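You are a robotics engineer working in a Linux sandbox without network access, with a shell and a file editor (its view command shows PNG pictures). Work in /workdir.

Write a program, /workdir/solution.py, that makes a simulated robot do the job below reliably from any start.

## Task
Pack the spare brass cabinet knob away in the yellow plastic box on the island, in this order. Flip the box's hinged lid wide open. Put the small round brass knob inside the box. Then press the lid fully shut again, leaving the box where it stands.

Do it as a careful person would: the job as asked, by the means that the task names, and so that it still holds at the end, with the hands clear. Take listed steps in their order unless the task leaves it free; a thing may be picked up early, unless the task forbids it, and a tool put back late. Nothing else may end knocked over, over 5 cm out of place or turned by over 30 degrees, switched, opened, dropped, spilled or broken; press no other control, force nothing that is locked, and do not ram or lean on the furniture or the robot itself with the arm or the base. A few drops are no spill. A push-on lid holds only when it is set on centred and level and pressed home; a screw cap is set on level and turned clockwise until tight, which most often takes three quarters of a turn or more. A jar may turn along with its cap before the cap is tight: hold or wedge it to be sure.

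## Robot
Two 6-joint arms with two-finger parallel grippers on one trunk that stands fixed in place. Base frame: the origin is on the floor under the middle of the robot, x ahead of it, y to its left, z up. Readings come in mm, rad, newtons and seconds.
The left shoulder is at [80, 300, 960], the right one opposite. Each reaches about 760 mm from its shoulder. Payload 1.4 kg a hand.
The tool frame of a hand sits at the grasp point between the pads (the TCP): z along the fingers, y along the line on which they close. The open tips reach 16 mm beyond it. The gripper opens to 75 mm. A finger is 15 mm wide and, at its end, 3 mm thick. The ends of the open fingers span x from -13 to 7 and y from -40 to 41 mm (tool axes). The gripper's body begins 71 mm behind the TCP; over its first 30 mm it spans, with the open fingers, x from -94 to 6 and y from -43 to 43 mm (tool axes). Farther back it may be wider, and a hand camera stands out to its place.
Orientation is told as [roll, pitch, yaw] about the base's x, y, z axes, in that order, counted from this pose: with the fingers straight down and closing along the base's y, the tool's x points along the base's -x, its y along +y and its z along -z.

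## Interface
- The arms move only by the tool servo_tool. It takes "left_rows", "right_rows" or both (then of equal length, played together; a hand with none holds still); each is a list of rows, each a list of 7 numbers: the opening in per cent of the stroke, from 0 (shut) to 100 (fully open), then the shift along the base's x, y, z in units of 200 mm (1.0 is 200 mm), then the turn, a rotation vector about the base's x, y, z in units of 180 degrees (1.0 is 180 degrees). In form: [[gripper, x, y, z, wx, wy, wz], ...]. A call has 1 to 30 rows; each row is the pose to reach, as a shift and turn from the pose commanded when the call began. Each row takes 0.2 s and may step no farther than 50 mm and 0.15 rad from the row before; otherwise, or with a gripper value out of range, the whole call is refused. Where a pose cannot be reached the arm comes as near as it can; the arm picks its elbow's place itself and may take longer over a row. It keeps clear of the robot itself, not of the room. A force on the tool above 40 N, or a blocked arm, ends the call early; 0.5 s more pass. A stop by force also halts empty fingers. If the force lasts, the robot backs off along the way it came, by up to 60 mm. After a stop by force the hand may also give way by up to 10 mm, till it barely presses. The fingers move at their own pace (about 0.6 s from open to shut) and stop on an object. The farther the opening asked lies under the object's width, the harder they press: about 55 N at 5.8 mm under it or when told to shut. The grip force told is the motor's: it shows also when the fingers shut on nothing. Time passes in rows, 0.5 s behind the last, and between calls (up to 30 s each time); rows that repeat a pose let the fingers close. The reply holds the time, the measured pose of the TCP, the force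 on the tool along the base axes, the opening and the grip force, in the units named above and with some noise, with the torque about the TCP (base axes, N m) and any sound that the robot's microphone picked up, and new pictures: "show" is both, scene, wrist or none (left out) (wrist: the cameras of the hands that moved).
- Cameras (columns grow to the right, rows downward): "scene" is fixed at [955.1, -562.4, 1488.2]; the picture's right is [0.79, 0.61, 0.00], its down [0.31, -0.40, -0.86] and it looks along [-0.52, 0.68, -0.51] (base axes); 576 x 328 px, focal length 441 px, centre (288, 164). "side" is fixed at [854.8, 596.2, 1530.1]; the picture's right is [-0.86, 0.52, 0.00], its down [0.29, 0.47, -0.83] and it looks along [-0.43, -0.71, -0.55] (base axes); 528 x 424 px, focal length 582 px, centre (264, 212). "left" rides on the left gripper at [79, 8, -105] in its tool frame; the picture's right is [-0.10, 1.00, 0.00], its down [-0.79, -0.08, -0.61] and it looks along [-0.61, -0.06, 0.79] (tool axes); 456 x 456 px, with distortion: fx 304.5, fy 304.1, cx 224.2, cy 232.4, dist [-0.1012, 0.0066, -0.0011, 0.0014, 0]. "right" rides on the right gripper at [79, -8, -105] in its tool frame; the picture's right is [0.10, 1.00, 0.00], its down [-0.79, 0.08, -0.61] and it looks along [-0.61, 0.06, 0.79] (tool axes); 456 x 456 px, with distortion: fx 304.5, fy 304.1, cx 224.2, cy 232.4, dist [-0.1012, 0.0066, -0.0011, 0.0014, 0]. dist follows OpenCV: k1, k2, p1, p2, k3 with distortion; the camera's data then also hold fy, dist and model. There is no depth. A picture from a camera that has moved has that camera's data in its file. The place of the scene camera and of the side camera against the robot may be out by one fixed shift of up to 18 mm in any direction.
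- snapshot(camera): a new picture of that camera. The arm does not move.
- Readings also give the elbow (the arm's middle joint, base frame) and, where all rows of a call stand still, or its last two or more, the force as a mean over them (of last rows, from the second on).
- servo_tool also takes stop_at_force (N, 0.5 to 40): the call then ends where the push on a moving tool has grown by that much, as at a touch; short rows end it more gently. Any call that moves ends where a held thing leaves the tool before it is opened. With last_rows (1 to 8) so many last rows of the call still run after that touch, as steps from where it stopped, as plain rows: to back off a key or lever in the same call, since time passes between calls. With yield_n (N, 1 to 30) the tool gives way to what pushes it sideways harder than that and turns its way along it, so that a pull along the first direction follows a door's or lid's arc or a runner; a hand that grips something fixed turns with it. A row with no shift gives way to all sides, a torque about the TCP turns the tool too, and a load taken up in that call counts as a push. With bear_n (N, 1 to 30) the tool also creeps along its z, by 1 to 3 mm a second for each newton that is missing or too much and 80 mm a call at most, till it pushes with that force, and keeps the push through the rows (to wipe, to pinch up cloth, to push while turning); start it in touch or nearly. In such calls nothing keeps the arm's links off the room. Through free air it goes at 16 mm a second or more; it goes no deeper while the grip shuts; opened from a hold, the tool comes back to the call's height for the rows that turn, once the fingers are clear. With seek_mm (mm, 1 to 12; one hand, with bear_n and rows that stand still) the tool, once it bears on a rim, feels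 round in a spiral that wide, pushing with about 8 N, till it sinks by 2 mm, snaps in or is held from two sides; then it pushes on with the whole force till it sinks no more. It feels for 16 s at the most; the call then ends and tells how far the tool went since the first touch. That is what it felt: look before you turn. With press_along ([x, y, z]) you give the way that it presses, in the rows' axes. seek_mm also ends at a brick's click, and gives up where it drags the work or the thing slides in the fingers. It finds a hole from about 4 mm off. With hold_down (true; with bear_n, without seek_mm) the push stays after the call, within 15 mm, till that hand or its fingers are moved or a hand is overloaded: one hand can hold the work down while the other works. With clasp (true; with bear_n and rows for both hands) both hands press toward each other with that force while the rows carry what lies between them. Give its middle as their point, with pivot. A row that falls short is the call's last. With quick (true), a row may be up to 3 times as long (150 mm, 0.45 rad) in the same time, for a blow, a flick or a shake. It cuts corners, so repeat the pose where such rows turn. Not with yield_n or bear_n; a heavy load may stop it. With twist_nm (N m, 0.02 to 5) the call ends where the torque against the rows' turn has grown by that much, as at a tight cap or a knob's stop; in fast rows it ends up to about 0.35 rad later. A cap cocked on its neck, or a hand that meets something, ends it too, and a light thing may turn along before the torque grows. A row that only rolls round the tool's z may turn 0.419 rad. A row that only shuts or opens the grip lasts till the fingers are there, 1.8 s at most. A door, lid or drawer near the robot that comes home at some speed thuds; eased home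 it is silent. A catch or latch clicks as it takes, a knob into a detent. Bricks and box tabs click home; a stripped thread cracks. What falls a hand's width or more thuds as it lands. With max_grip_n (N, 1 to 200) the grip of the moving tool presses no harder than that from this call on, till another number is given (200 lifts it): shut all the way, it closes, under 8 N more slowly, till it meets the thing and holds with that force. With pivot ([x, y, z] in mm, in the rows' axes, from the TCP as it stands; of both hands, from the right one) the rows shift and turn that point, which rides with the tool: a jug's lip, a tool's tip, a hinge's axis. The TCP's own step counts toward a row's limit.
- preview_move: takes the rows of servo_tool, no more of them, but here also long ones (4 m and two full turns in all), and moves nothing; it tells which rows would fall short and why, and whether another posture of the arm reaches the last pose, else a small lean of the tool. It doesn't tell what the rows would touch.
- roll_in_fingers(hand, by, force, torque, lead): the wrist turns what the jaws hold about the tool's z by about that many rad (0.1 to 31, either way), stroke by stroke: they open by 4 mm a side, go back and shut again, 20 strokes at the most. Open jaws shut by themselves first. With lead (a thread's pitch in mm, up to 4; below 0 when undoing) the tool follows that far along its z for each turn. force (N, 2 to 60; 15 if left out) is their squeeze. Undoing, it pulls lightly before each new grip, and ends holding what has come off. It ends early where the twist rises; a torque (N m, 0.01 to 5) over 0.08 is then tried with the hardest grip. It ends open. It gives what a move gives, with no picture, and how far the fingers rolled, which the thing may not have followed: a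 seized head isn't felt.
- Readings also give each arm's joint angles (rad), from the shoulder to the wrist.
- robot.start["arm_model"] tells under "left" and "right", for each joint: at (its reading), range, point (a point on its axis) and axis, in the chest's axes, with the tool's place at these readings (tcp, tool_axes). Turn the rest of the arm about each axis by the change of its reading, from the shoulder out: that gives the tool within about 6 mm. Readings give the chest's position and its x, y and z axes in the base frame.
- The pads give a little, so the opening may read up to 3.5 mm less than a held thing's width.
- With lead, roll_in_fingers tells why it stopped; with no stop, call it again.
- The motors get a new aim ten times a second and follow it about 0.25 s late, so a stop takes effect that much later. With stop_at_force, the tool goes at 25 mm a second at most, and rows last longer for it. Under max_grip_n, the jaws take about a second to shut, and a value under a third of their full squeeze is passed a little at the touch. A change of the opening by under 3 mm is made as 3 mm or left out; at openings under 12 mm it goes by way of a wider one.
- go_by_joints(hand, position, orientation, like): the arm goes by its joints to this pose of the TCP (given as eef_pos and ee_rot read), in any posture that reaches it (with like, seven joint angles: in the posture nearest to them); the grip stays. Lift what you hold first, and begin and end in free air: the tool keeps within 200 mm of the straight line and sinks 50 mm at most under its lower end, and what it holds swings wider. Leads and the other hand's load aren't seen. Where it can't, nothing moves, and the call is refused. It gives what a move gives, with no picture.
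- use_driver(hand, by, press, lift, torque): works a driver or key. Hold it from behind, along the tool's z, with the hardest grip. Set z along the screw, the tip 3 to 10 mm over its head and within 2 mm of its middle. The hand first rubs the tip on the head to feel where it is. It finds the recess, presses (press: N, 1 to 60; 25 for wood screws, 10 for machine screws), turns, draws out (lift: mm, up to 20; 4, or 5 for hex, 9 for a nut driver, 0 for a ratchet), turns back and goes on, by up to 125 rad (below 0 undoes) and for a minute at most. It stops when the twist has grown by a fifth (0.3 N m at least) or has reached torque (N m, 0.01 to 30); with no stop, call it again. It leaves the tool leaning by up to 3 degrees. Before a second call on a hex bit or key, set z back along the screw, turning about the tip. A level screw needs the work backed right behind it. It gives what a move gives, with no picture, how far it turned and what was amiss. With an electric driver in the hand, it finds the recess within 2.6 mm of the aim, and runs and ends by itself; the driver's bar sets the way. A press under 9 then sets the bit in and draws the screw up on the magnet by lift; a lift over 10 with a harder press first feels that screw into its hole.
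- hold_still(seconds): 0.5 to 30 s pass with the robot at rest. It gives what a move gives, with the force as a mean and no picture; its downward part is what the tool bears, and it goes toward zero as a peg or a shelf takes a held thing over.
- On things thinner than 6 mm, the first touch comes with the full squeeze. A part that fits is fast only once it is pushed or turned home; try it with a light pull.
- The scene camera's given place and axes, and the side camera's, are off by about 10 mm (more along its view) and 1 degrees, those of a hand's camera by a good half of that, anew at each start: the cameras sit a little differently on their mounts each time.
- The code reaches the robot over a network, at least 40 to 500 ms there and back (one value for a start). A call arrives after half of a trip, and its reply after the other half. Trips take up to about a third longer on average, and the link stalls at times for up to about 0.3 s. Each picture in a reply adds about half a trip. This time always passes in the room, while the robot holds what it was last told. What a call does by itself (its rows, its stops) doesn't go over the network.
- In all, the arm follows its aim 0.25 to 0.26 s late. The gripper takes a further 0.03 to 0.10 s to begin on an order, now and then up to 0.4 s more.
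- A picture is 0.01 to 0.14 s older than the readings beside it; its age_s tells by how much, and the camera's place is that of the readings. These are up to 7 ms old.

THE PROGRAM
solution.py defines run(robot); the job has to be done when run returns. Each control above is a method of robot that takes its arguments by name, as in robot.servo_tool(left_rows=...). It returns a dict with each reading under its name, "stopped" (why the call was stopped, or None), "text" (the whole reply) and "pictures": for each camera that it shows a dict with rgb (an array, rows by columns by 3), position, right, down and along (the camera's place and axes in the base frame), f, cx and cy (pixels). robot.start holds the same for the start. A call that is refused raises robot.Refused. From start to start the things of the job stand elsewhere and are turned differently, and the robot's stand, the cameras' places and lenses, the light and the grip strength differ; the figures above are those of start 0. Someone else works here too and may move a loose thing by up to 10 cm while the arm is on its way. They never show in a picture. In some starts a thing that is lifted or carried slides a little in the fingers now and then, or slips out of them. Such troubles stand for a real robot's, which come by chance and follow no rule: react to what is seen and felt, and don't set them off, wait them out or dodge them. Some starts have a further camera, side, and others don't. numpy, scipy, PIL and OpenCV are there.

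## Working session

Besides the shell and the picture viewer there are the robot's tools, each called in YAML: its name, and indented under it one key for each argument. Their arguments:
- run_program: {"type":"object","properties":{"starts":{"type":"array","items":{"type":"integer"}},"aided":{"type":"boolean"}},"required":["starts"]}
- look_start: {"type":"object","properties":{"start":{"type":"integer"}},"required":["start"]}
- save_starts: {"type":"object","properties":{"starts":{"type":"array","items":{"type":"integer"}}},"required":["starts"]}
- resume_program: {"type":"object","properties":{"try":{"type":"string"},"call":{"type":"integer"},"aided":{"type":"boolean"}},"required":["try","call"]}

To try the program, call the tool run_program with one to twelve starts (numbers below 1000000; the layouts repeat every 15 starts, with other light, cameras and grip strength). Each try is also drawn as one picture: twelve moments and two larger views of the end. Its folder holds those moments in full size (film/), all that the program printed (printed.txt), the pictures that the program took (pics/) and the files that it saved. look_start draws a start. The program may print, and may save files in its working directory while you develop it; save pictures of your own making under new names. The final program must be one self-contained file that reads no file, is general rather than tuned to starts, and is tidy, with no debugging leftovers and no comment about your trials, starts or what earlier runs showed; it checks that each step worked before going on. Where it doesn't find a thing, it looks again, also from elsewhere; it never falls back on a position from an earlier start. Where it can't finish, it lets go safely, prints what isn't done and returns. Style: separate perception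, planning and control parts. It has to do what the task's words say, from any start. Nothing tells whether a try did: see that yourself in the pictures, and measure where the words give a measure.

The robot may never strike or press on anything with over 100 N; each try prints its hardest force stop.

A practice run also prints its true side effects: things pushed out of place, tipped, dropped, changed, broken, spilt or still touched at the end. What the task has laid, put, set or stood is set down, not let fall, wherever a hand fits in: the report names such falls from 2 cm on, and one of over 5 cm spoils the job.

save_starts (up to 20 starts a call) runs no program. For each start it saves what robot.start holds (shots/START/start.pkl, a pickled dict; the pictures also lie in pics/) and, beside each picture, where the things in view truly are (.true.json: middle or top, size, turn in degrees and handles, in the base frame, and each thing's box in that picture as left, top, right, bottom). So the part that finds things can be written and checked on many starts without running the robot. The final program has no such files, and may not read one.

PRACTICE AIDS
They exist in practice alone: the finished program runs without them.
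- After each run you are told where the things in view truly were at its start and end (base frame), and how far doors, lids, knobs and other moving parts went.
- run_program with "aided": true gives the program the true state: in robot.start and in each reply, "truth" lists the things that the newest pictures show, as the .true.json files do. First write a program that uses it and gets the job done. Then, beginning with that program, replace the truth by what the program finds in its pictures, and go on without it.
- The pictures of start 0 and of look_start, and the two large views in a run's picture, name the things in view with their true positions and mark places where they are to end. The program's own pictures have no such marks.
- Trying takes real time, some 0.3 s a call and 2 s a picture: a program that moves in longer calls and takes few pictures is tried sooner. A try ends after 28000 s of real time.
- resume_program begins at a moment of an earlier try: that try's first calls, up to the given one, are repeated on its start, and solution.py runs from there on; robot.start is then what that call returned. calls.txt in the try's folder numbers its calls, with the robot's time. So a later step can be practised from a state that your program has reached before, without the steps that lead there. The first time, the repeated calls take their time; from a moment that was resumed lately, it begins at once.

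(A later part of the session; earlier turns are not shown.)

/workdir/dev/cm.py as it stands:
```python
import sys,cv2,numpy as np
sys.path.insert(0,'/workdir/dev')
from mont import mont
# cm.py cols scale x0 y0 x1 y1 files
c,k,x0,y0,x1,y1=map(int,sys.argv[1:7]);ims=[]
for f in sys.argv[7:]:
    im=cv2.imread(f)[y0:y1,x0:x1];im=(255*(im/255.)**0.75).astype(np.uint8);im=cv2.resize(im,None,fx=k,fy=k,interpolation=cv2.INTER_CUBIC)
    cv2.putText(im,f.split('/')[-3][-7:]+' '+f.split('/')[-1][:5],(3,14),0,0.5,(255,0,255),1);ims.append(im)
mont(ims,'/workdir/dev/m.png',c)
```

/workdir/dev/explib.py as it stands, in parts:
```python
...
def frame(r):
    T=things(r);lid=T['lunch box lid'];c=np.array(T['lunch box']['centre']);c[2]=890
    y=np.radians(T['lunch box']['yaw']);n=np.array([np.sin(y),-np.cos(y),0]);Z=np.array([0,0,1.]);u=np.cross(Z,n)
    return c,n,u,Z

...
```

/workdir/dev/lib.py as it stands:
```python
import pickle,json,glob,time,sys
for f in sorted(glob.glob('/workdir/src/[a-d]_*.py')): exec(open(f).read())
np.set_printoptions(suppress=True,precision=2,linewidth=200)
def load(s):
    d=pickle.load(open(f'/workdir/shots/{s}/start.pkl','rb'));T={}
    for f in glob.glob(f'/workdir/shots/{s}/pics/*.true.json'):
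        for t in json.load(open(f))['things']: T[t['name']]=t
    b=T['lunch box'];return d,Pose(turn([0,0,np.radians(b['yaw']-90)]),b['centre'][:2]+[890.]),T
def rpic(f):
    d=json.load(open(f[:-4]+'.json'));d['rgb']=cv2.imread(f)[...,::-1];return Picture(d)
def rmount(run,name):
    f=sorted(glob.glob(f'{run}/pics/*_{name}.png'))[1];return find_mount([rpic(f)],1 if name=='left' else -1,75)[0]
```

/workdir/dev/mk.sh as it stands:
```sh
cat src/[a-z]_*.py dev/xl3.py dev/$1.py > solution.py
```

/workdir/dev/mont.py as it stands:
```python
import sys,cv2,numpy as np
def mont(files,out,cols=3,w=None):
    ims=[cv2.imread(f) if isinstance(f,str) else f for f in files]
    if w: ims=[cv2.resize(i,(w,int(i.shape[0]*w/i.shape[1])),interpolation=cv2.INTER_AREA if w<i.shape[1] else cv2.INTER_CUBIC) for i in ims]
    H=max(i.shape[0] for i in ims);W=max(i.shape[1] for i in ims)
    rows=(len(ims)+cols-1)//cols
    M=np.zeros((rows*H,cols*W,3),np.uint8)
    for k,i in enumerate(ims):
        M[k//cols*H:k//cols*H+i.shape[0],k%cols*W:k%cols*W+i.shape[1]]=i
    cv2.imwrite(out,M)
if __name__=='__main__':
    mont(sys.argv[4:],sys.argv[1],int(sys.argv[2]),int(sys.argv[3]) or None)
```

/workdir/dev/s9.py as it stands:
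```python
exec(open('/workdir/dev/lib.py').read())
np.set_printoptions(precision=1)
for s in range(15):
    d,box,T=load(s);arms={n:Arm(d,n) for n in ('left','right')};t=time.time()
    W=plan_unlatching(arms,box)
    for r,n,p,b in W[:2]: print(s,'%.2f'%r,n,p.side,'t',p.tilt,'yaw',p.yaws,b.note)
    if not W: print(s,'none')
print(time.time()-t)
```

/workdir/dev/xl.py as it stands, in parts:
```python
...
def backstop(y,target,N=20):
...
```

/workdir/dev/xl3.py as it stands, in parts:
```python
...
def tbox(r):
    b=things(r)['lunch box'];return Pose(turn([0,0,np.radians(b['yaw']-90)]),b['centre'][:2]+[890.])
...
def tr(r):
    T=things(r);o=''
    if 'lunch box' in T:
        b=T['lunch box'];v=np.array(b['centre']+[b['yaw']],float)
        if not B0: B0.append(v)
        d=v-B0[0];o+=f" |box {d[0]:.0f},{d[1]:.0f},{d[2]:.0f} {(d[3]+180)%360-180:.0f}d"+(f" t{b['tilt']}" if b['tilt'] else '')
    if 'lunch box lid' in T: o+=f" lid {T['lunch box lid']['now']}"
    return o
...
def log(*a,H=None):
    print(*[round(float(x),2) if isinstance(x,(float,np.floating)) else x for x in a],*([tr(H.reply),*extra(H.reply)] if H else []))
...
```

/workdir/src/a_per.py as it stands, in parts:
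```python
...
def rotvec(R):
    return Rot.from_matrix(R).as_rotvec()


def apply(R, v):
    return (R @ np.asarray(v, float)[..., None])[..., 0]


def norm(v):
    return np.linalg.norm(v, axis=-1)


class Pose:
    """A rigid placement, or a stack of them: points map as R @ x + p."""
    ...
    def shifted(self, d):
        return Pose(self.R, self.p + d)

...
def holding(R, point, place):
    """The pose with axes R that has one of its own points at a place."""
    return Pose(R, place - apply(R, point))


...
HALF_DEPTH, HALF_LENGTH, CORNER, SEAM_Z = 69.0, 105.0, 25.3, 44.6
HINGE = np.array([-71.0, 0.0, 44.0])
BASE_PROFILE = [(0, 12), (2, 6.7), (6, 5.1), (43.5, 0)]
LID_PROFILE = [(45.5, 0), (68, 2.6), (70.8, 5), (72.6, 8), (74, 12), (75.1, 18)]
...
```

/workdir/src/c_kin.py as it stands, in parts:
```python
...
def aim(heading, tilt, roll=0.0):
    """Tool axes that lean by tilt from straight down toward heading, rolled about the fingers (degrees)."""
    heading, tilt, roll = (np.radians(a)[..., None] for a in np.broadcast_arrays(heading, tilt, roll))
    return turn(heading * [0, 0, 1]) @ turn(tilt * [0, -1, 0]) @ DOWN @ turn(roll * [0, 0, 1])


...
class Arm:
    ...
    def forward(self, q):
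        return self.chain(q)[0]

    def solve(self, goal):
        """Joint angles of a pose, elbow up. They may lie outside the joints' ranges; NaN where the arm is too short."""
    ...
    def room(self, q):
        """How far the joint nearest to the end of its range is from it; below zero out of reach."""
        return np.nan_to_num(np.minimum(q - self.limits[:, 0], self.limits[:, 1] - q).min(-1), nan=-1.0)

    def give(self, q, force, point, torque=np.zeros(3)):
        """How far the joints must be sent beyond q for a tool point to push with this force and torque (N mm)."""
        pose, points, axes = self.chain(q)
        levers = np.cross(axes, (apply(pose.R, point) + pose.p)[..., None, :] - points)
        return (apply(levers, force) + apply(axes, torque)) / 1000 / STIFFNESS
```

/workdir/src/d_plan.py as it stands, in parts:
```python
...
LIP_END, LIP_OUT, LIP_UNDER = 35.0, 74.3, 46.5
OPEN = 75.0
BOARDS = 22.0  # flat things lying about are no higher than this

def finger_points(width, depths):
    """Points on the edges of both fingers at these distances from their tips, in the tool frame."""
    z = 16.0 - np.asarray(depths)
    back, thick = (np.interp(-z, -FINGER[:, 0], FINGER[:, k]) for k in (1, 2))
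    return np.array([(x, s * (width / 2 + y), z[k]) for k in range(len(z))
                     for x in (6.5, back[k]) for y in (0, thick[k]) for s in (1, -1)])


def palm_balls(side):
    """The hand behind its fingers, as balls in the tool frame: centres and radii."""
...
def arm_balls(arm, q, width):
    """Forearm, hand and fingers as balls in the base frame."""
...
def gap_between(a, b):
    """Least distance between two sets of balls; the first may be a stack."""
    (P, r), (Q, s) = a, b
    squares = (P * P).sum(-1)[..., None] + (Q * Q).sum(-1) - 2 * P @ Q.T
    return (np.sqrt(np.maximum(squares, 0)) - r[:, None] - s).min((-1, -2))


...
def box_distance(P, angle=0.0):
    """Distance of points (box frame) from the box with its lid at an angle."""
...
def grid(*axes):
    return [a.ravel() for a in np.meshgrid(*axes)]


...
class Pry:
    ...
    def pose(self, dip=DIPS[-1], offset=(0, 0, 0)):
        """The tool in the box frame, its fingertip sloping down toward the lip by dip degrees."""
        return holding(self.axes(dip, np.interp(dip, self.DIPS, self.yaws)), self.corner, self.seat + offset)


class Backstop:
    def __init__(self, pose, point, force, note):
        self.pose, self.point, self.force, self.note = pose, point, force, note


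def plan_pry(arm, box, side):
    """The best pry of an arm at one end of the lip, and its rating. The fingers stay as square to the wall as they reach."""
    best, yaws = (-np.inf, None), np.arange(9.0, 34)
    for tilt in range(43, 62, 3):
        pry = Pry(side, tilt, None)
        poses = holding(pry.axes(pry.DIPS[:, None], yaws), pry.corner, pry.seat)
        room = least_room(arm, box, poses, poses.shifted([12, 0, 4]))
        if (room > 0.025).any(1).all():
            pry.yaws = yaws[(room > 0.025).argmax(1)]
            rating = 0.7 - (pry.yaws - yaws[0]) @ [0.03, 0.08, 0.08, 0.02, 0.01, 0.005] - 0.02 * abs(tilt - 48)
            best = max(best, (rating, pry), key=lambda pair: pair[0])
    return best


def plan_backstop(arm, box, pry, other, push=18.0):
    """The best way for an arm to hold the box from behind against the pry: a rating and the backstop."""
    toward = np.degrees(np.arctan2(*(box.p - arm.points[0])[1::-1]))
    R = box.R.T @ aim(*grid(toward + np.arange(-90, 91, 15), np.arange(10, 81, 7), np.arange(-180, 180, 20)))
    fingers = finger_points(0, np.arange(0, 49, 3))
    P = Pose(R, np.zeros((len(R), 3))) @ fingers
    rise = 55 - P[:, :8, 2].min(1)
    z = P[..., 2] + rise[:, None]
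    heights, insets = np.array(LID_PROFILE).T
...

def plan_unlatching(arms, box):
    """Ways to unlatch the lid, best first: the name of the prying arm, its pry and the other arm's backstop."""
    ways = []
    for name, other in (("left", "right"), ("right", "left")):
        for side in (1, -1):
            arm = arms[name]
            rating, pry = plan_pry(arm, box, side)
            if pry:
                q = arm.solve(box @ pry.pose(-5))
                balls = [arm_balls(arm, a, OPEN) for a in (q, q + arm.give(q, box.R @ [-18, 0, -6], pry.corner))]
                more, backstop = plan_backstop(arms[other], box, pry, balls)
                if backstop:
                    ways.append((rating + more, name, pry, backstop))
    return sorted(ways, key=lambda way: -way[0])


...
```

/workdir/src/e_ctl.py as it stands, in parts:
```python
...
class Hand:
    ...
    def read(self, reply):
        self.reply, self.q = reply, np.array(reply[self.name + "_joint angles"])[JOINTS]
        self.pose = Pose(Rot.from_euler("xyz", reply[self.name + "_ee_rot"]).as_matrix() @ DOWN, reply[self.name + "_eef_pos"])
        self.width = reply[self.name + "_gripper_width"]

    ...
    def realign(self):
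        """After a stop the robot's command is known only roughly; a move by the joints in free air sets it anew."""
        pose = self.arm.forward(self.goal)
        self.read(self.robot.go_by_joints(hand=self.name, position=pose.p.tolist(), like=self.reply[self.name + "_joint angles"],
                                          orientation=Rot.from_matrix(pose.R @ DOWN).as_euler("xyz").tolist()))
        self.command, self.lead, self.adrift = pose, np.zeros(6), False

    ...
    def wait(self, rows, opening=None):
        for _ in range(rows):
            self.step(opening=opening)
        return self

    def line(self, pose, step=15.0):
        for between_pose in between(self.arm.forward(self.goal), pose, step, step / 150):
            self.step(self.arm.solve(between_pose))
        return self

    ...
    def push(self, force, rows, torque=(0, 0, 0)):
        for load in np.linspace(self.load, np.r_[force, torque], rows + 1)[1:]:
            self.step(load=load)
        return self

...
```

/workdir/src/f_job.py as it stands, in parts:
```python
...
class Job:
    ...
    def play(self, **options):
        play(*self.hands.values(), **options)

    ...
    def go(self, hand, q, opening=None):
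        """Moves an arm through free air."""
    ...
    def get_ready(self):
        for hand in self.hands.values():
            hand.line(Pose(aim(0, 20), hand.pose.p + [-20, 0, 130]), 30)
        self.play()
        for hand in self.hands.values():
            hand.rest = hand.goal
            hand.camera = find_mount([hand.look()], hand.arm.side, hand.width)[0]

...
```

```bash
cd /workdir && cat dev/e32.py dev/e33.py dev/e34.py dev/e27.py; grep -l -i "block" runs/*/printed.txt; grep -l "bear_n\|clasp\|hold_down" dev/*.py
```

```text
def run(robot):
    J=Job(robot);b0=tbox(robot.start);tr(robot.start)
    for h in J.hands.values(): h.box=b0
    J.get_ready();H=J.hands['right' if np.degrees(rotvec(b0.R)[2])%360>180 else 'left']
    first=True
    def sp(**k):
        try: J.play(**k)
        except Stopped as e: return str(e)[28:50]
    for tilt,z,tw,deep in ((48,47,0,-5),(48,50,0,-5),(48,43,0,-5),(48,39,0,-5),(56,48,0,-5),(56,45,0,-5),(64,48,0,-5),(40,47,0,-5),(48,53,0,-5)):
        pin=holding(about([1,0,0],np.array(tw))@aim(180,tilt),[-6.5,0,16],np.array([69.5,0,z]))
        if first: J.view_box(H,pin,[40,0,45],75);J.go(H,H.arm.solve(H.box@pin.shifted([22,0,15])));first=False
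        H.line(H.box@pin.shifted([30,0,12]),8).line(H.box@pin.shifted([18,0,3]),5);J.play();F=fit_box(H.look(),H.box,tilt=0.02,yaw=0.04);H.box=F.pose
        H.line(H.box@pin.shifted([8,0,1]),4);J.play();H.settle(0.8,4)
        H.line(H.box@pin.shifted([deep,0,0]),2.5).wait(1);J.play();p=(H.box.inv()@H.pose).p-pin.p
        H.wait(6,60);sp(max_grip_n=6);F=fit_box(H.look(),H.box,tilt=0.02,yaw=0.04);o=[tilt,z,p,'seen',F.pose.inv()@H.pose@np.array([-6.5,0,16]),'w',H.width,H.reply[H.name+'_finger_force']]
        if H.width>66:
            H.point=pin.inv()@np.array([72,0,50.]);p0=H.pose@H.point
            for D in (2,3.5,5,6.5,8,9.5,11,12.5,14):
                H.push([0,0,-D],2);e=sp();d=H.box.R.T@(H.pose@H.point-p0)
                if e or d[2]<-2-0.5*D: o+=[e or '',f'slip {d[2]:.0f}'];break
                held=-wrench(H)[2]
            o+=['held',held]
            H.wait(1,75);sp();H.push(np.zeros(3),4);sp()
        log(*o,tr(H.reply))
        H.wait(3,75);sp(max_grip_n=200);H.line(H.box@pin.shifted([18,0,3]),5);sp()
def run(robot):
    J=Job(robot);b0=tbox(robot.start);tr(robot.start)
    for h in J.hands.values(): h.box=b0
    J.get_ready();H=J.hands['right'];tip=np.array([0,0,16.]);H.point=tip
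    T=holding(aim(0,48),tip,np.array([560,-200,897.]));up=T.shifted([0,0,40])
    def sync():
        H.line(H.pose.shifted([0,0,30]));J.play()
        t=H.reply['t'];H.read(robot.go_by_joints(hand='right',position=up.p.tolist(),orientation=Rot.from_matrix(up.R@DOWN).as_euler('xyz').tolist()))
        H.restart();H.command=up;H.goal=H.arm.solve(up);log('   sync',H.pose.p-up.p,H.reply['t']-t)
    J.go(H,H.arm.solve(up),0);sync()
    for peak,n,hold,quick in ((20,8,0,0),(20,4,0,0),(20,4,2,0),(20,4,5,0),(26,5,1,0),(26,5,3,0),(26,2,1,1),(26,2,3,1),(30,2,1,1)):
        H.line(T,8).push([0,0,-6],3);J.play();H.goal=H.q;t=H.reply['t']
        H.push([0,0,-peak],1 if quick else n);top=H.rows[-1];k=len(H.rows);ld=norm(top[0].p-H.pose.p)
        if quick: H.rows=[(p,0) for p in between(H.command,top[0],ld/n+1,9)]
        H.rows+=[top]*hold;k=len(H.rows);H.push([0,0,-6],1 if quick else n)
        if quick: H.rows=H.rows[:k]+[(p,0) for p in between(top[0],H.rows[-1][0],ld/n+1,9)]
        m=len(H.rows)
        try: J.play(**(dict(quick=True) if quick else {}));e='ok'
        except Stopped as x: e=str(x)[:70]
        log(peak,n,hold,quick,'lead',ld,'rows',m,'time',H.reply['t']-t,e)
        if e=='ok': H.push(np.zeros(3),3).line(up);J.play()
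        else: sync()
def run(robot):
    J=Job(robot);b0=tbox(robot.start);tr(robot.start)
    for h in J.hands.values(): h.box=b0
    J.get_ready();H=J.hands['right' if np.degrees(rotvec(b0.R)[2])%360>180 else 'left']
    first=True;pt=np.array([-6.5,0,16])
    for y,z in ((0,30),(40,30),(-40,30),(10,36),(0,20),(0,51),(45,50),(0,8)):
        pin=holding(aim(180,60),pt,np.array([69.,y,z]))
        if first: J.view_box(H,pin,[40,0,45],75);J.go(H,H.arm.solve(H.box@pin.shifted([22,0,15])),0);first=False
        H.line(H.box@pin.shifted([18,0,3]),8);J.play();F=fit_box(H.look(),H.box,tilt=0.02,yaw=0.04);H.box=F.pose
        H.line(H.box@pin.shifted([10,0,1]),4);J.play();H.settle(0.8,2)
        H.line(H.box@pin.shifted([-6,0,0]),2.5).wait(1);J.play()
        F=fit_box(H.look(),H.box,tilt=0.01,yaw=0.04,reaches=(14,8,5,3,3));log(y,z,'seen',F.pose.inv()@H.pose@pt,F.support,F.spread[:3],tr(H.reply))
        H.box=F.pose;H.line(H.pose.shifted(H.box.R@[18,0,0]),6)
import pickle,time
def run(robot):
    t0=time.time();hs=begin(robot);L,R=hs.values();rng=np.random.default_rng(1);log=[]
    def rec(tag):
        for h in (L,R): log.append((h.name,tag,h.reply['t'],h.arm.solve(h.command),h.arm.solve(h.pose),h.q.copy(),h.reply[h.name+'_wrist_force']))
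    for k,(tilt,roll,r) in enumerate(((48,0,450),(30,90,520),(55,-60,620))):
        q0={}
        for h in (L,R): q0[h]=h.arm.solve(Pose(aim(0,tilt,roll*h.arm.side),[r,300*h.arm.side,1040]));h.swing(q0[h])
        play(L,R);rec('far')
        for i in range(22):
            d=rng.normal(size=6)*rng.choice([0.004,0.012,0.03]);n=rng.choice([1,3,6])
            for h in (L,R):
                a=h.arm.solve(h.command);b=a+d-0.3*(a-q0[h]);h.rows=[(h.arm.forward(a+(b-a)*(j+1)/n),75) for j in range(n)]
                h.rows=[(p,75) for p in between(h.command,h.rows[-1][0],min(40,norm(h.rows[-1][0].p-h.command.p)/n+.01),0.1)]
            play(L,R);rec(n)
            if i%4==0:
                r_=robot.hold_still(seconds=2);L.read(r_);R.read(r_);rec('hold')
    pickle.dump(log,open('log.pkl','wb'));print(time.time()-t0)
runs/019_start6/printed.txt
runs/020_start6/printed.txt
runs/031_start10/printed.txt
runs/031_start13/printed.txt
runs/032_start1/printed.txt
runs/034_start13/printed.txt
runs/035_start1/printed.txt
runs/036_start1/printed.txt
runs/036_start13/printed.txt
runs/042_start1/printed.txt
dev/e17.py
```

```bash
cd /workdir && cat > dev/e44.py <<'EOF'
def run(robot):
    J=Job(robot);b0=tbox(robot.start);tr(robot.start)
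    for h in J.hands.values(): h.box=b0
    J.get_ready();H=J.hands['right'];tip=np.array([0,0,16.]);H.point=tip
    for head,tilt,roll,rows,hold in ((0,48,0,2,0),(0,60,90,2,0),(60,55,0,2,0),(75,60,60,2,0),(0,48,0,2,4),(0,30,0,2,0)):
        T=holding(aim(head,tilt,roll),tip,np.array([540,-230,897.]));up=T.shifted([0,0,40])
        q=H.arm.solve(up);log('==',head,tilt,roll,'room',H.arm.room(q),np.degrees(q))
        J.go(H,q,0)
        H.line(T,8).push([0,0,-6],3);J.play();H.goal=H.q
        for D in np.arange(12,38,2.5):
            H.push([0,0,-D],rows).wait(hold);c=H.rows[-1][0];t=H.reply['t'];before=H.pose
            try: J.play();e=''
            except Stopped as x: e=str(x)[:70]
            P=before if e else H.pose
            log(D,'lead',norm(c.p-P.p),'rot',norm(rotvec(c.R@P.R.T)),'dq',100*(H.arm.solve(c)-H.arm.solve(P)),'F',np.array(H.reply['right_wrist_force']),'dt',H.reply['t']-t,e)
            if e: break
        if not e: H.push(np.zeros(3),8);J.play()
        H.line(H.pose.shifted([0,0,40]));J.play()
        if H.adrift: H.realign()
EOF
sh dev/mk.sh e44
```

```text
(no output)
```

run_program:
  starts: [0]
  aided: true

```text
start 0: the program ran to its end; ended at 104 s after 63 calls; force stops 0; side effects: none; picture: runs/044_start0/film.png
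truly, at the start (base frame, mm): lunch box lid middle [599.0, 82.0, 957.0], turned to -0.0 degrees (shut 0.0, open 105.0); brass cabinet knob middle [683.0, -89.0, 903.0], turned 7.0 degrees; lunch box middle [601.0, 80.0, 911.0], turned -143.0 degrees; shelf edge with loose banding middle [810.0, 350.0, 899.0], turned 90.0 degrees; undrilled drawer front middle [840.0, -320.0, 899.0], turned 88.0 degrees
truly, at the end (base frame, mm): lunch box lid middle [599.0, 82.0, 957.0], turned to -0.0 degrees (shut 0.0, open 105.0); brass cabinet knob middle [683.0, -89.0, 903.0], turned 7.0 degrees; lunch box middle [601.0, 80.0, 911.0], turned -143.0 degrees; undrilled drawer front middle [840.0, -320.0, 899.0], turned 88.0 degrees; patched filler panel middle [840.0, 30.0, 899.0], turned 92.0 degrees
truly, parts that move: lunch box lid turns from 0 (shut) to 105 (open) degrees: -0 at the start, -0 to -0 on the way, -0 at the end

== 75 60 60 room 0.4 [ -9.7  49.9  56.1  64.9  30.4 -19.5]
12.0 lead 69.06 rot 0.19 dq [-0.3  7.7  3.6 -1.1 17.4 -4. ] F [ 2.8 -2.  13.9] dt 1.1 
14.5 lead 81.24 rot 0.23 dq [-0.   8.6  4.9 -1.9 21.  -4.9] F [-1.   1.7 14.8] dt 1.1 
17.0 lead 93.63 rot 0.26 dq [-0.2 10.4  4.7 -1.1 24.5 -6. ] F [ 1.   0.7 17.6] dt 1.1 
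19.5 lead 105.69 rot 0.3 dq [-0.2 11.5  5.7 -1.8 28.  -6.6] F [-1.4  1.6 19. ] dt 1.0 
22.0 lead 117.59 rot 0.34 dq [-0.1 12.5  6.8 -2.4 31.6 -7.6] F [ 1.9  0.1 22.8] dt 1.1 
24.5 lead 129.36 rot 0.38 dq [-0.1 13.5  7.8 -2.9 35.2 -8.5] F [ 0.   1.4 24. ] dt 1.2 
27.0 lead 139.95 rot 0.41 dq [-0.2 14.7  8.2 -3.5 38.6 -9.3] F [-1.7  2.3 25.4] dt 1.1 
29.5 lead 151.19 rot 0.45 dq [ -0.   16.    8.8  -3.4  42.1 -10.2] F [ 3.   0.3 28.6] dt 1.1 
32.0 lead 160.24 rot 0.48 dq [ -0.   16.3  10.1  -4.5  45.6 -11. ] F [ 5.   0.2 30.6] dt 1.2 
34.5 lead 170.28 rot 0.52 dq [ -0.1  17.5  10.3  -4.2  49.3 -11.6] F [ 5.2  1.  32.6] dt 1.1 
37.0 lead 182.2 rot 0.56 dq [ -0.1  18.9  11.1  -4.5  53.  -12.4] F [-1.6  0.5  2.3] dt 1.0 stopped in row 2 (right hand): the arm was blocked (hand on something 
== 0 48 0 room 1.19 [ 10.6  14.2 106.7  11.6  97.9   7.1]
12.0 lead 100.0 rot 0.32 dq [ 0.3  8.   6.  18.5 -1.3  0.3] F [-1.1 -0.7 14.8] dt 1.9 
14.5 lead 118.54 rot 0.39 dq [-0.2  9.3  7.3 22.3 -2.1  0.1] F [-0.5  0.  16. ] dt 1.9 
17.0 lead 137.34 rot 0.46 dq [-0.2 10.7  8.5 26.3 -2.5  0.1] F [0.3 1.  2. ] dt 2.3 stopped in row 6 (right hand): the arm was blocked (hand on something 
== 0 30 0 room 0.77 [ 9.3 28.  78.4 43.9 94.6  8.1]
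12.0 lead 73.87 rot 0.23 dq [-0.5  7.7  6.3  9.4 -0.9  0.4] F [ 2.1 -0.3 15. ] dt 1.1 
14.5 lead 86.1 rot 0.28 dq [-0.3  9.2  7.  11.5 -1.1  0.3] F [ 0.8 -0.5 16.7] dt 1.1 
17.0 lead 98.22 rot 0.32 dq [-0.4 10.5  8.  13.5 -1.4  0.3] F [-3.5 -0.1 17.7] dt 1.2 
19.5 lead 109.0 rot 0.36 dq [-0.4 11.7  8.9 15.5 -1.4  0.2] F [-0.8 -0.2 19.5] dt 1.1 
22.0 lead 120.42 rot 0.4 dq [-0.3 12.7 10.2 17.1 -1.4  0.3] F [-1.6  0.4 22.1] dt 1.1 
24.5 lead 131.47 rot 0.45 dq [-0.1 14.  10.7 19.8 -1.7  0.4] F [ 3.1  1.4 24.5] dt 1.1 
27.0 lead 141.12 rot 0.49 dq [-0.3 14.8 11.5 22.2 -2.   0.3] F [ 2.2  0.  26.4] dt 1.1 
29.5 lead 152.77 rot 0.53 dq [-0.3 16.4 12.1 24.8 -2.   0.2] F [ 5.1  1.4 29. ] dt 1.3 
32.0 lead 164.08 rot 0.58 dq [-0.1 17.8 12.9 27.2 -2.1  0.3] F [ 2.2  1.4 30.5] dt 1.0 
34.5 lead 175.8 rot 0.63 dq [-0.1 19.3 13.9 29.4 -2.3  0.3] F [-0.1 -0.3  6.3] dt 1.1 stopped in row 2 (right hand): the arm was blocked (hand on something
```

```bash
cd /workdir && cat runs/044_start0/printed.txt | cut -c1-200 | head -32; cat runs/036_start1/printed.txt | cut -c1-160 | head -30; grep -l "peak\|sync" runs/*/printed.txt
```

```text
== 0 48 0 room 1.19 [ 10.6  14.2 106.7  11.6  97.9   7.1]
12.0 lead 100.65 rot 0.32 dq [ 0.2  7.9  6.7 17.5 -1.3  0.2] F [-1.2 -0.5 14. ] dt 1.1 
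14.5 lead 118.6 rot 0.39 dq [ 0.1  9.3  7.6 21.7 -1.7  0.3] F [-1.1  0.3 16.4] dt 1.0 
17.0 lead 137.32 rot 0.45 dq [ 0.1 10.8  8.8 25.7 -2.   0.3] F [-0.1  0.2  2.7] dt 1.6 stopped in row 2 (right hand): the arm was blocked (hand on something 
== 0 60 90 room 0.45 [  4.6   8.9 133.  -21.8  94.   92.3]
12.0 lead 129.92 rot 0.42 dq [-0.5  7.9  6.8 26.5  1.2 -4.2] F [-1.   0.2  1.9] dt 1.6 stopped in row 2 (right hand): the arm was blocked (hand on something 
== 60 55 0 room 0.7 [ -5.1  26.   90.7  32.3  42.  -51. ]
12.0 lead 77.47 rot 0.25 dq [-0.3  7.6  5.6 10.1 10.4 -0.4] F [ 0.8  0.2 14.1] dt 1.1 
14.5 lead 91.18 rot 0.31 dq [-0.2  9.2  5.8 13.  13.1 -0.4] F [ 0.2 -0.6 17. ] dt 1.1 
17.0 lead 105.01 rot 0.36 dq [-0.3 10.8  6.3 15.8 15.5 -0.3] F [ 1.2  0.2 18.2] dt 1.0 
19.5 lead 118.42 rot 0.4 dq [-0.3 11.5  8.3 16.7 17.7 -0.3] F [-2.8  1.  19.6] dt 1.1 
22.0 lead 130.37 rot 0.44 dq [-0.2 12.4  9.6 18.2 19.8 -0.5] F [ 1.6 -0.3 22.7] dt 1.2 
24.5 lead 142.71 rot 0.5 dq [-0.2 13.5 10.3 20.6 22.4 -0.2] F [ 2.1  0.5 23.8] dt 1.1 
27.0 lead 156.77 rot 0.55 dq [-0.2 14.9 11.3 22.9 24.8 -0.2] F [-0.6 -0.9  2.6] dt 1.6 stopped in row 2 (right hand): the arm was blocked (hand on something 
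== 75 60 60 room 0.4 [ -9.7  49.9  56.1  64.9  30.4 -19.5]
12.0 lead 69.06 rot 0.19 dq [-0.3  7.7  3.6 -1.1 17.4 -4. ] F [ 2.8 -2.  13.9] dt 1.1 
14.5 lead 81.24 rot 0.23 dq [-0.   8.6  4.9 -1.9 21.  -4.9] F [-1.   1.7 14.8] dt 1.1 
17.0 lead 93.63 rot 0.26 dq [-0.2 10.4  4.7 -1.1 24.5 -6. ] F [ 1.   0.7 17.6] dt 1.1 
19.5 lead 105.69 rot 0.3 dq [-0.2 11.5  5.7 -1.8 28.  -6.6] F [-1.4  1.6 19. ] dt 1.0 
22.0 lead 117.59 rot 0.34 dq [-0.1 12.5  6.8 -2.4 31.6 -7.6] F [ 1.9  0.1 22.8] dt 1.1 
24.5 lead 129.36 rot 0.38 dq [-0.1 13.5  7.8 -2.9 35.2 -8.5] F [ 0.   1.4 24. ] dt 1.2 
27.0 lead 139.95 rot 0.41 dq [-0.2 14.7  8.2 -3.5 38.6 -9.3] F [-1.7  2.3 25.4] dt 1.1 
29.5 lead 151.19 rot 0.45 dq [ -0.   16.    8.8  -3.4  42.1 -10.2] F [ 3.   0.3 28.6] dt 1.1 
32.0 lead 160.24 rot 0.48 dq [ -0.   16.3  10.1  -4.5  45.6 -11. ] F [ 5.   0.2 30.6] dt 1.2 
34.5 lead 170.28 rot 0.52 dq [ -0.1  17.5  10.3  -4.2  49.3 -11.6] F [ 5.2  1.  32.6] dt 1.1 
37.0 lead 182.2 rot 0.56 dq [ -0.1  18.9  11.1  -4.5  53.  -12.4] F [-1.6  0.5  2.3] dt 1.0 stopped in row 2 (right hand): the arm was blocked (hand on something 
== 0 48 0 room 1.19 [ 10.6  14.2 106.7  11.6  97.9   7.1]
12.0 lead 100.0 rot 0.32 dq [ 0.3  8.   6.  18.5 -1.3  0.3] F [-1.1 -0.7 14.8] dt 1.9 
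14.5 lead 118.54 rot 0.39 dq [-0.2  9.3  7.3 22.3 -2.1  0.1] F [-0.5  0.  16. ] dt 1.9 
17.0 lead 137.34 rot 0.46 dq [-0.2 10.7  8.5 26.3 -2.5  0.1] F [0.3 1.  2. ] dt 2.3 stopped in row 6 (right hand): the arm was blocked (hand on something 
== 0 30 0 room 0.77 [ 9.3 28.  78.4 43.9 94.6  8.1]
12.0 lead 73.87 rot 0.23 dq [-0.5  7.7  6.3  9.4 -0.9  0.4] F [ 2.1 -0.3 15. ] dt 1.1 
  fit r 0.82 219 [ 0.7  5.2 -3.2] [ 0.7 -0.8  0.2] 0.0
48 47 [-3.4 -0.4  0.8] seen [67.7 -0.1 47.4] w 69.8 5.9 ): the held thing left slip -34 held 10.43  |box 1,1,1 0d lid -0.0
48 50 [ 0.5  2.3 -3.7] seen [71.2 -0.1 44.9] w 69.8 10.7 ): the force on the to slip -32 held 8.46  |box 4,0,1 1d lid -0.0
48 43 [-2.6  2.4 -2. ] seen [68.1 -0.  40.2] w 69.8 5.3  slip -6 held 7.04  |box 5,-1,1 2d lid -0.0
48 39 [-2.6  1.8 -2.2] seen [67.2  0.4 36.4] w 69.8 4.6 held 15.51  |box 5,-2,1 3d lid -0.0
56 48 [-3.7  1.4 -2.5] seen [69.4 -0.6 45.1] w 69.8 5.6 ): the arm was blocked slip 1 held 11.24  |box 7,-2,1 2d lid -0.0
56 45 [-1.2  1.8 -5.8] seen [71.  -0.4 37.4] w 58.9 0.1  |box 7,-2,1 2d lid -0.0
64 48 [-0.7  2.5 -7. ] seen [69.1  6.2 40.3] w 58.9 0.0  |box 7,0,1 1d lid -0.0
40 47 [-0.3  2.1 -7. ] seen [68.9 -0.6 38.9] w 69.8 5.4  slip -11 held 6.17  |box 6,-1,1 2d lid -0.0
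48 53 [-0.6  1.  -6. ] seen [69.6 -0.9 46.6] w 69.8 6.5  slip -8 held 8.09  |box 6,-1,1 2d lid -0.0
runs/037_start1/printed.txt
```

```bash
cd /workdir && grep -l "^95 room" runs/*/printed.txt; for d in runs/040_start6 runs/041_start0 runs/041_start9 runs/042_start8 runs/042_start12; do echo $d; cat $d/printed.txt | cut -c1-150 | grep -v "^  " | tail -11; done
```

```text
runs/028_start10/printed.txt
runs/040_start6
dip -26 [64.4 52.8 37.6] [-65.5  42.8  45.4] 39 37  |box 0,1,1 1d lid -0.0
out  |box -1,2,1 1d lid -0.0
touch [68.5 45.1 45.1] [-66.7  44.8  53. ] 14 13  |box 0,3,1 -1d lid -0.0
N18 [64.3 46.1 45. ] [-65.2  41.5  44.2] 42 53  |box 1,2,1 0d lid -0.0
dip 10 [64.4 46.9 44.5] [-65.4  42.4  43.6] 44 52  |box 1,2,1 0d lid -0.0
dip 1 [64.  47.2 43.8] [-65.3  43.2  43.4] 46 51  |box 1,3,1 0d lid 0.2
dip -8 [63.8 47.5 44.2] [-65.3  43.5  43.6] 49 51  |box 1,3,1 0d lid 0.9
dip -17 [57.8 49.6 42.4] [-61.9  45.5  43.4] 48 47  |box -1,5,1 -1d lid 4.1
dip -26 [57.9 51.4 43.1] [-61.7  45.3  43.3] 49 45  |box -3,5,1 0d lid 5.2
out  |box -8,10,1 -1d lid 2.6
POPPED 18
runs/041_start0
out  |box 1,-1,1 -1d lid -0.0
meet [67.5 46.6 47.2] [-65.2  55.4  54.9] 5 9  |box 2,-1,1 -1d lid -0.0
touch [65.2 46.9 46.9] [-62.3  55.   59.9] 17 24  |box 3,-2,1 -2d lid 0.0
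N18 [62.3 48.3 46.1] [-58.1  53.7  44.4] 40 85  |box 3,-2,1 -2d lid -0.0
dip 12 [61.  48.9 46.4] [-56.5  57.9  20.3] 39 80  |box 3,-5,1 -2d lid -0.0
dip 3 [59.9 49.1 45.4] [-56.5  56.   18.4] 43 80  |box 3,-5,1 -2d lid 0.0
dip -6 [59.8 50.1 46.4] [-56.3  57.   18. ] 47 80  |box 3,-5,1 -2d lid 0.7
dip -15 [59.3 50.6 47.9] [-56.4  56.5  17.7] 50 80  |box 3,-5,1 -2d lid 2.6
dip -24 [58.9 51.  48.7] [-56.6  56.5  17.3] 52 80  |box 3,-5,1 -2d lid 2.6
out  |box 2,-2,1 -3d lid 2.6
POPPED 18
runs/041_start9
right -1 49.0 10.0 room 0.54 lead 81 gap 49 slope 6 y -42 skew 0.00 z [ 0.3  0.8 -0.5] x [ 0.9 -0.3  0.1]
meet [68.  47.4 45.3] [-65.4 -42.3  51.8] 4 7  |box 0,0,1 0d lid -0.0
touch [65.1 45.9 47.8] [-64.4 -40.8  54.9] 25 22  |box 0,0,1 0d lid -0.0
N13 [64.  46.2 47.6] [-62.  -42.4  47.4] 40 57  |box 1,0,1 -1d lid -0.0
dip 12 [64.6 46.5 46.9] [-62.  -42.4  46.4] 47 57  |box 1,0,1 -1d lid -0.0
dip 3 [65.1 46.1 45.6] [-61.6 -42.6  46.1] 50 57  |box 0,0,1 -1d lid 0.1
dip -6 [65.5 45.9 46.1] [-62.3 -42.6  45.6] 54 57  |box 0,0,1 -1d lid 1.0
dip -15 [65.3 46.1 47.1] [-62.5 -42.9  45.1] 41 57  |box 0,0,1 -1d lid 2.5
dip -24 [65.4 46.8 47.6] [-62.4 -43.1  44.9] 33 57  |box 0,0,1 -1d lid 2.5
out  |box 0,0,1 -1d lid 2.5
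POPPED 13
runs/042_start8
touch [71.6 40.8 48.8] [-62.5 -41.2  61.7] 27 4  |box 4,-4,1 2d lid -0.0
touch [71.6 42.8 44.2] [-62.9 -41.   61.8] 27 4  |box 3,-5,1 1d lid 0.0
N21 [66.6 44.3 44.7] [-62.2 -40.7  59.9] 85 17  |box 3,-5,1 0d lid 0.0
dip 14 [66.8 44.7 45.2] [-62.3 -40.8  59.6] 84 17  |box 3,-5,1 0d lid 0.0
dip 7 [67.  45.7 44.8] [-62.9 -41.9  57.5] 84 18  |box 3,-5,1 0d lid 0.1
dip 1 [66.9 45.3 43.8] [-63.7 -40.8  55. ] 85 19  |box 3,-4,1 0d lid 0.1
dip -5 [67.2 45.5 42.3] [-63.9 -41.3  54.6] 82 19  |box 3,-4,1 0d lid 0.5
dip -11 [67.4 44.2 41.3] [-64.2 -41.5  54.2] 83 20  |box 3,-4,1 0d lid 1.0
dip -18 [58.3 47.  38.9] [-64.2 -42.3  51.7] 79 20  |box 1,-5,1 2d lid 3.9
out  |box 1,-7,1 2d lid 2.6
POPPED 21
runs/042_start12
touch [65.9 44.9 45. ] [-63.  -41.6  60.5] 20 8  |box 0,0,1 0d lid -0.0
touch [68.  43.2 49.2] [-60.4 -42.1  62. ] 21 9  |box 1,-2,1 0d lid 0.0
N17 [61.8 44.  49.4] [-60.7 -39.8  53.4] 67 29  |box 1,-1,1 0d lid -0.0
dip 14 [61.9 44.6 48.8] [-61.1 -41.6  51.5] 68 32  |box 1,-1,1 0d lid -0.0
dip 7 [62.3 45.5 47.1] [-61.2 -41.3  51.3] 69 30  |box 1,-1,1 0d lid -0.0
dip 1 [61.9 45.9 46. ] [-61.3 -41.2  51.3] 69 30  |box 1,-1,1 0d lid 0.1
dip -5 [62.2 46.4 47.1] [-61.3 -41.3  51.3] 66 30  |box 1,-1,1 0d lid 0.5
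dip -11 [62.4 47.1 48.7] [-61.4 -41.1  51.2] 64 30  |box 1,-1,1 0d lid 1.0
dip -18 [53.7 47.4 49.3] [-60.6 -42.7  50.3] 58 29  |box 1,-1,1 3d lid 4.0
out  |box 1,-1,1 3d lid 2.6
POPPED 17
```

```bash
cd /workdir && ls runs/028_start10/pics | grep png; tail -15 runs/028_start10/printed.txt | cut -c1-200; python3 dev/cm.py 3 1 0 0 600 600 $(ls runs/028_start10/pics/*.png | tail -6)
```

```text
000_left.png
000_right.png
000_scene.png
000_side.png
002_left.png
003_right.png
006_left.png
010_right.png
017_right.png
029_right.png
037_left.png
037_right.png
044_right.png
057_right.png
064_left.png
064_right.png
068_right.png
069_right.png
073_right.png
082_right.png
085_scene.png
086_right.png
087_left.png
088_side.png
out A [93.  42.4 60.3] back [-80.7  24.9  58.8] F [ 0.8 -0.1  0.9] M -1.2 Fb [ 0.8 -1.9 -0.6] 3 7  box 515,80,912 -61 t0 lid 2.6
POPPED 8
ajar right sup 0.70 122 sd [0.5 0.3 0.6] moved [ 0.8 -2.3 -0.5] [0.4 0.2 0.8] ang 2.6
in  box 523,85,912 -61 t0 lid 6.2
30 room 0.69  box 526,87,912 -61 t0 lid 24.7
15 room 0.69  box 526,87,912 -61 t0 lid 9.8
50 room 0.65  box 528,89,912 -61 t0 lid 43.8
35 room 0.68  box 531,90,912 -60 t0 lid 26.9
65 room 0.63  box 532,90,912 -60 t0 lid 57.0
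55 room 0.64  box 536,91,912 -60 t0 lid 44.1
75 room 0.61  box 536,91,912 -60 t0 lid 65.2
65 room 0.63  box 536,91,912 -60 t0 lid 51.2
85 room 0.59  box 535,90,912 -60 t0 lid 74.1
95 room 0.57  box 535,90,912 -60 t0 lid 97.1
 box 535,90,912 -60 t0 lid 105.0
```

View /workdir/dev/m.png

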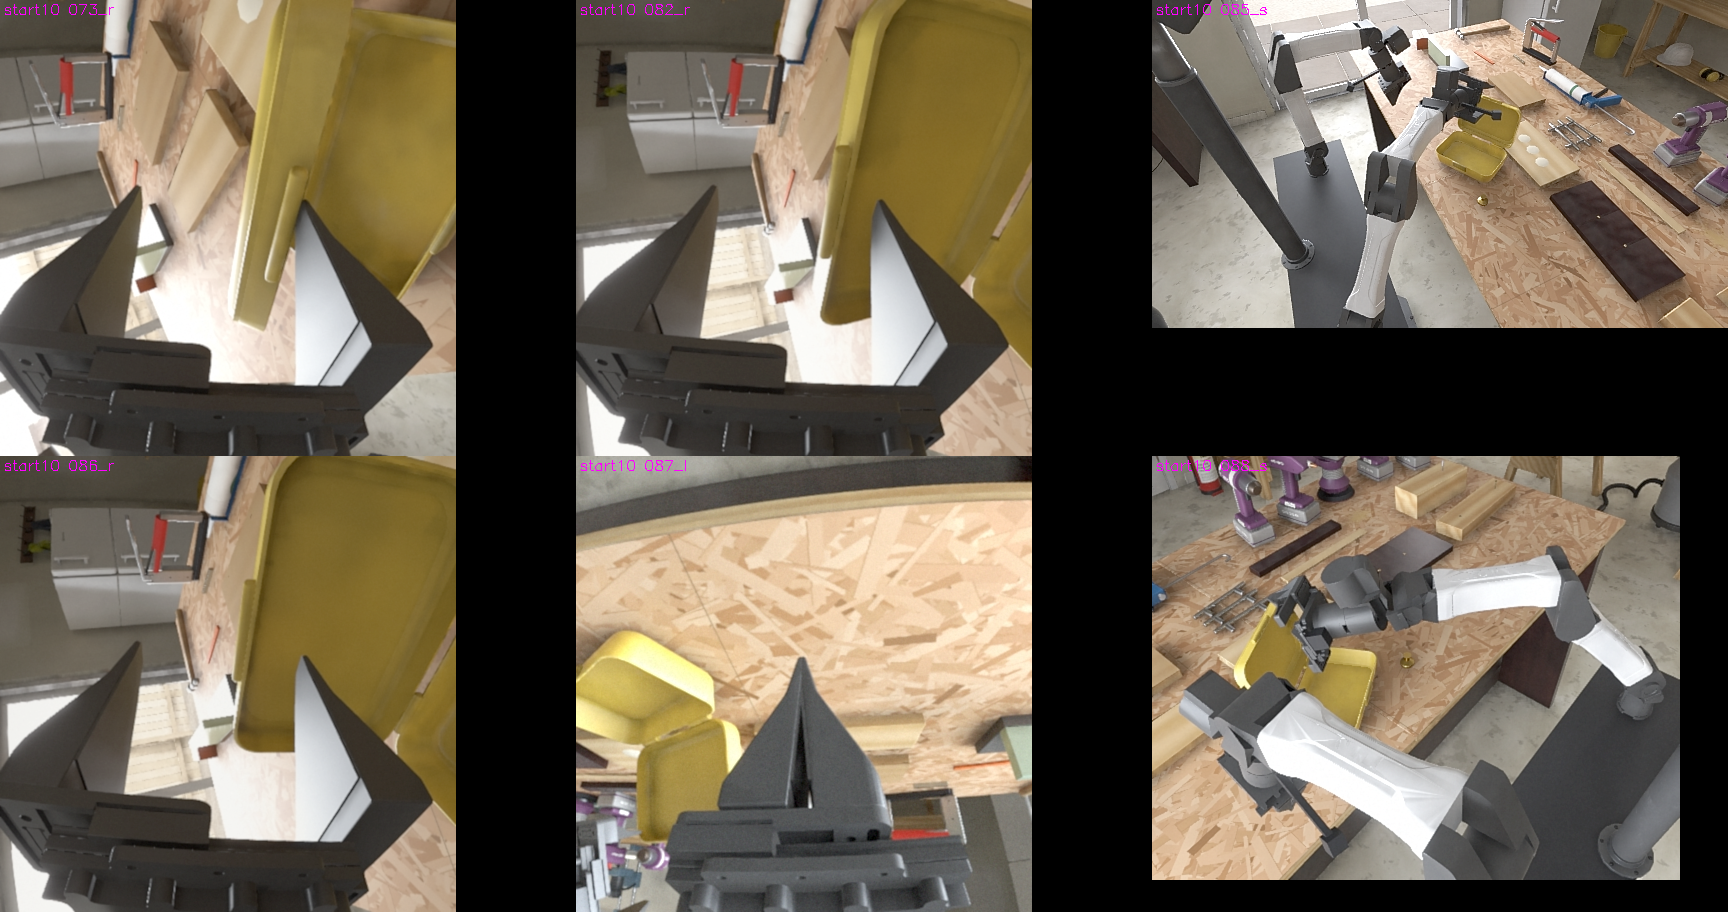

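```bash
cd /workdir && cp src/d_plan.py dev/d_plan_v2.py && cp src/f_job.py dev/f_job_v2.py && python3 - <<'EOF'
s=open('src/d_plan.py').read()
a=s.index('class Backstop:');b=s.index('def plan_pry')
s=s[:a]+'''class Backstop:
    """The jaws straddle the box's back edge: one fingertip stands behind the wall, the other presses on the top."""

    def __init__(self, pose, opening, wall, top, note):
        self.pose, self.opening, self.wall, self.top, self.note = pose, opening, wall, top, note

    def load(self, push, press):
        """Force and torque about the lower fingertip, in the box frame."""
        down = np.array([0, 0, -press])
        return down + [push, 0, 0], np.cross(apply(self.pose.R, self.top - self.wall), down)


'''+s[b:]
a=s.index('def plan_backstop');b=s.index('def plan_unlatching')
s=s[:a]+'''def straddles(R, opening):
    """Lays jaws with these axes on the box's back edge. Gives their poses, both touching points and which of them fit."""
    each, fingers = np.arange(len(R)), finger_points(opening, np.arange(0, 49, 4)).reshape(-1, 2, 3)
    upper, lower = (np.moveaxis(fingers[:, (sign * R[:, 2, 1] < 0).astype(int)], 0, 1) for sign in (1, -1))
    U, L = (F @ np.swapaxes(R, 1, 2) for F in (upper, lower))
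    on_top = U[..., 2].argmin(1)
    rise = TOP - U[each, on_top, 2]
    z = L[..., 2] + rise[:, None]
    heights, insets = np.array(BASE_PROFILE + LID_PROFILE).T
    depth = np.where(z < TOP, L[..., 0] + HALF_DEPTH - np.interp(z, heights, insets), -999)
    on_wall = depth.argmax(1)
    poses = Pose(R, np.c_[-depth[each, on_wall], -L[each, on_wall, 1], rise])
    wall, top = lower[each, on_wall], upper[each, on_top]
    x, height = (apply(R, top) + poses.p)[:, 0], z[each, on_wall]
    return poses, wall, top, (x > -54) & (x < -36) & (height < 58) & (z.min(1) > BOARDS + 10)


def plan_backstop(arm, box, pry, other):
    """The best way for an arm to hold the box from behind against the pry: a rating and the backstop."""
    toward = np.degrees(np.arctan2(*(box.p - arm.points[0])[1::-1]))
    R = box.R.T @ aim(*grid(toward + np.arange(-90, 91, 15), np.arange(24, 81, 7), np.arange(-180, 180, 15)))
    R = R[(np.abs(R[:, 2, 1]) > 0.3) & (R[:, 2, 1] * R[:, 0, 1] > 0)]
    palm, radii = palm_balls(arm.side)
    best = -np.inf, None
    for opening in (28.0, 36.0, 44.0, 54.0):
        poses, wall, top, fit = straddles(R, opening)
        poses, wall, top = poses[fit].shifted([0, pry.seat[1] - 3 * pry.side, 0]), wall[fit], top[fit]
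        body, q = poses @ palm, arm.solve(box @ poses)
        room = np.minimum(arm.room(q), arm.room(arm.solve(box @ poses.shifted([-15, 0, 15]))))
        W, T = (apply(poses.R, point) + poses.p for point in (wall, top))
        keep = ((room > 0.05) & (np.abs(T[:, 1]) < 75) & ((body[..., 2] - radii).min(1) > BOARDS + 15)
                & ((box_distance(body) - radii).min(1) > 10))
        if not keep.any():
            continue
        poses, wall, top, q, room, W, T = (a[keep] for a in (poses, wall, top, q, room, W, T))
        force, torque = Backstop(poses, opening, wall, top, None).load(15, 10)
        sent = q + arm.give(q, box.R @ force, wall, torque @ box.R.T)
        lead, room = norm(arm.forward(sent).p - (box @ poses).p), np.minimum(room, arm.room(sent) + 0.03)
        closing = (10 * (T[:, 0] - HINGE[0]) + 15 * np.maximum(W[:, 2] - HINGE[2], 0)) / (LIP_OUT - HINGE[0])
        gap = np.minimum(*(gap_between(arm_balls(arm, mine, opening), theirs) for mine, theirs in zip((q, sent), other)))
        rating = (5 * np.minimum(room, 0.15) + 10 * np.minimum(room - 0.04, 0) - 0.004 * lead - 0.02 * np.maximum(lead - 90, 0)
                  - 0.15 * closing - 0.03 * np.maximum(45 - gap, 0))
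        k = rating.argmax()
        note = f'room {room[k]:.2f} lead {lead[k]:.0f} gap {gap[k]:.0f} w {opening} cl {closing[k]:.1f} W {W[k]} T {T[k]} z {poses.R[k][:, 2]} x {poses.R[k][:, 0]}'
        best = max(best, (rating[k], Backstop(poses[k], opening, wall[k], top[k], note)), key=lambda pair: pair[0])
    return best


'''+s[b:]
s=s.replace("OPEN = 75.0\n","OPEN, TOP = 75.0, 75.0\n")
open('src/d_plan.py','w').write(s)
EOF
python3 dev/s9.py | cut -c1-220
```

```text
0 -0.05 left 1 t 49 yaw [9. 9. 9. 9. 9. 9.] room 0.66 lead 128 gap 46 w 44.0 cl 1.5 W [-68.   41.5  36.2] T [-49.8  31.6  75. ] z [ 0.4 -0.8 -0.4] x [ 0.8  0.5 -0.2]
1 -0.54 right 1 t 49 yaw [9. 9. 9. 9. 9. 9.] room 0.25 lead 111 gap 18 w 44.0 cl 2.1 W [-68.7  41.5  48.1] T [-47.2  68.9  75. ] z [-0.   0.7 -0.7] x [ 0.9 -0.3 -0.4]
2 0.91 left 1 t 49 yaw [ 9.  9.  9.  9.  9. 11.] room 0.74 lead 81 gap 49 w 44.0 cl 1.2 W [-67.8  41.5  34.8] T [-53.4  31.   75. ] z [ 0.7 -0.5 -0.4] x [ 0.6  0.8 -0. ]
3 0.78 left 1 t 49 yaw [ 9.  9.  9. 13. 19. 26.] room 0.79 lead 51 gap 45 w 36.0 cl 1.2 W [-69.   41.5  43.2] T [-53.8  49.   75. ] z [ 0.9 -0.1 -0.4] x [ 0.   1.  -0.2]
4 1.13 left 1 t 49 yaw [9. 9. 9. 9. 9. 9.] room 0.47 lead 27 gap 51 w 44.0 cl 1.3 W [-68.4  41.5  39.2] T [-52.7  65.6  75. ] z [ 0.9  0.  -0.4] x [-0.1  1.  -0.2]
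5 0.83 right -1 t 49 yaw [9. 9. 9. 9. 9. 9.] room 0.48 lead 84 gap 43 w 36.0 cl 1.3 W [-69.  -41.5  43.2] T [-52.4 -38.   75. ] z [ 0.6  0.7 -0.4] x [ 0.6 -0.8 -0.2]
6 0.89 left 1 t 49 yaw [9. 9. 9. 9. 9. 9.] room 0.70 lead 86 gap 44 w 44.0 cl 1.2 W [-67.8  41.5  34.8] T [-53.8  30.4  75. ] z [ 0.7 -0.6 -0.4] x [ 0.6  0.8 -0. ]
7 -0.42 left 1 t 49 yaw [9. 9. 9. 9. 9. 9.] room 0.57 lead 142 gap 48 w 36.0 cl 1.6 W [-69.   41.5  45.2] T [-49.4  36.9  75. ] z [ 0.2 -0.9 -0.3] x [ 0.8  0.3 -0.5]
8 0.86 right -1 t 49 yaw [ 9.  9.  9. 12. 19. 26.] room 0.62 lead 35 gap 50 w 36.0 cl 1.3 W [-69.  -41.5  43.2] T [-52.8 -46.6  75. ] z [ 0.9  0.3 -0.4] x [ 0.2 -1.  -0.2]
9 0.77 right -1 t 49 yaw [9. 9. 9. 9. 9. 9.] room 0.34 lead 92 gap 48 w 36.0 cl 1.6 W [-69.  -41.5  45.2] T [-48.9 -39.8  75. ] z [ 0.4  0.9 -0.3] x [ 0.7 -0.5 -0.5]
10 none
11 0.57 left 1 t 61 yaw [ 9.  9.  9. 11. 17. 22.] room 0.68 lead 46 gap 44 w 54.0 cl 1.5 W [-68.9  41.5  46.5] T [-53.7  -3.7  75. ] z [ 0.7 -0.2 -0.7] x [0.6 0.7 0.4]
12 0.67 right -1 t 49 yaw [ 9.  9.  9. 13. 20. 27.] room 0.91 lead 69 gap 48 w 36.0 cl 1.4 W [-69.  -41.5  45.2] T [-52.8 -53.5  75. ] z [ 0.9  0.4 -0.3] x [ 0.3 -0.8 -0.5]
13 -0.33 left 1 t 49 yaw [9. 9. 9. 9. 9. 9.] room 0.56 lead 139 gap 57 w 36.0 cl 1.5 W [-69.   41.5  45.2] T [-50.6  33.3  75. ] z [ 0.  -1.  -0.3] x [ 0.9  0.2 -0.5]
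14 0.75 right -1 t 49 yaw [9. 9. 9. 9. 9. 9.] room 0.17 lead 61 gap 36 w 44.0 cl 1.2 W [-68.2 -41.5  37.3] T [-53.8 -24.   75. ] z [ 0.5  0.7 -0.5] x [ 0.8 -0.6 -0. ]
14 0.41 right 1 t 46 yaw [9. 9. 9. 9. 9. 9.] room 0.27 lead 71 gap 31 w 28.0 cl 2.0 W [-68.3  41.5  51.8] T [-52.9  38.1  75. ] z [ 0.6  0.7 -0.3] x [ 0.6 -0.7 -0.5]
0.0836632251739502
```

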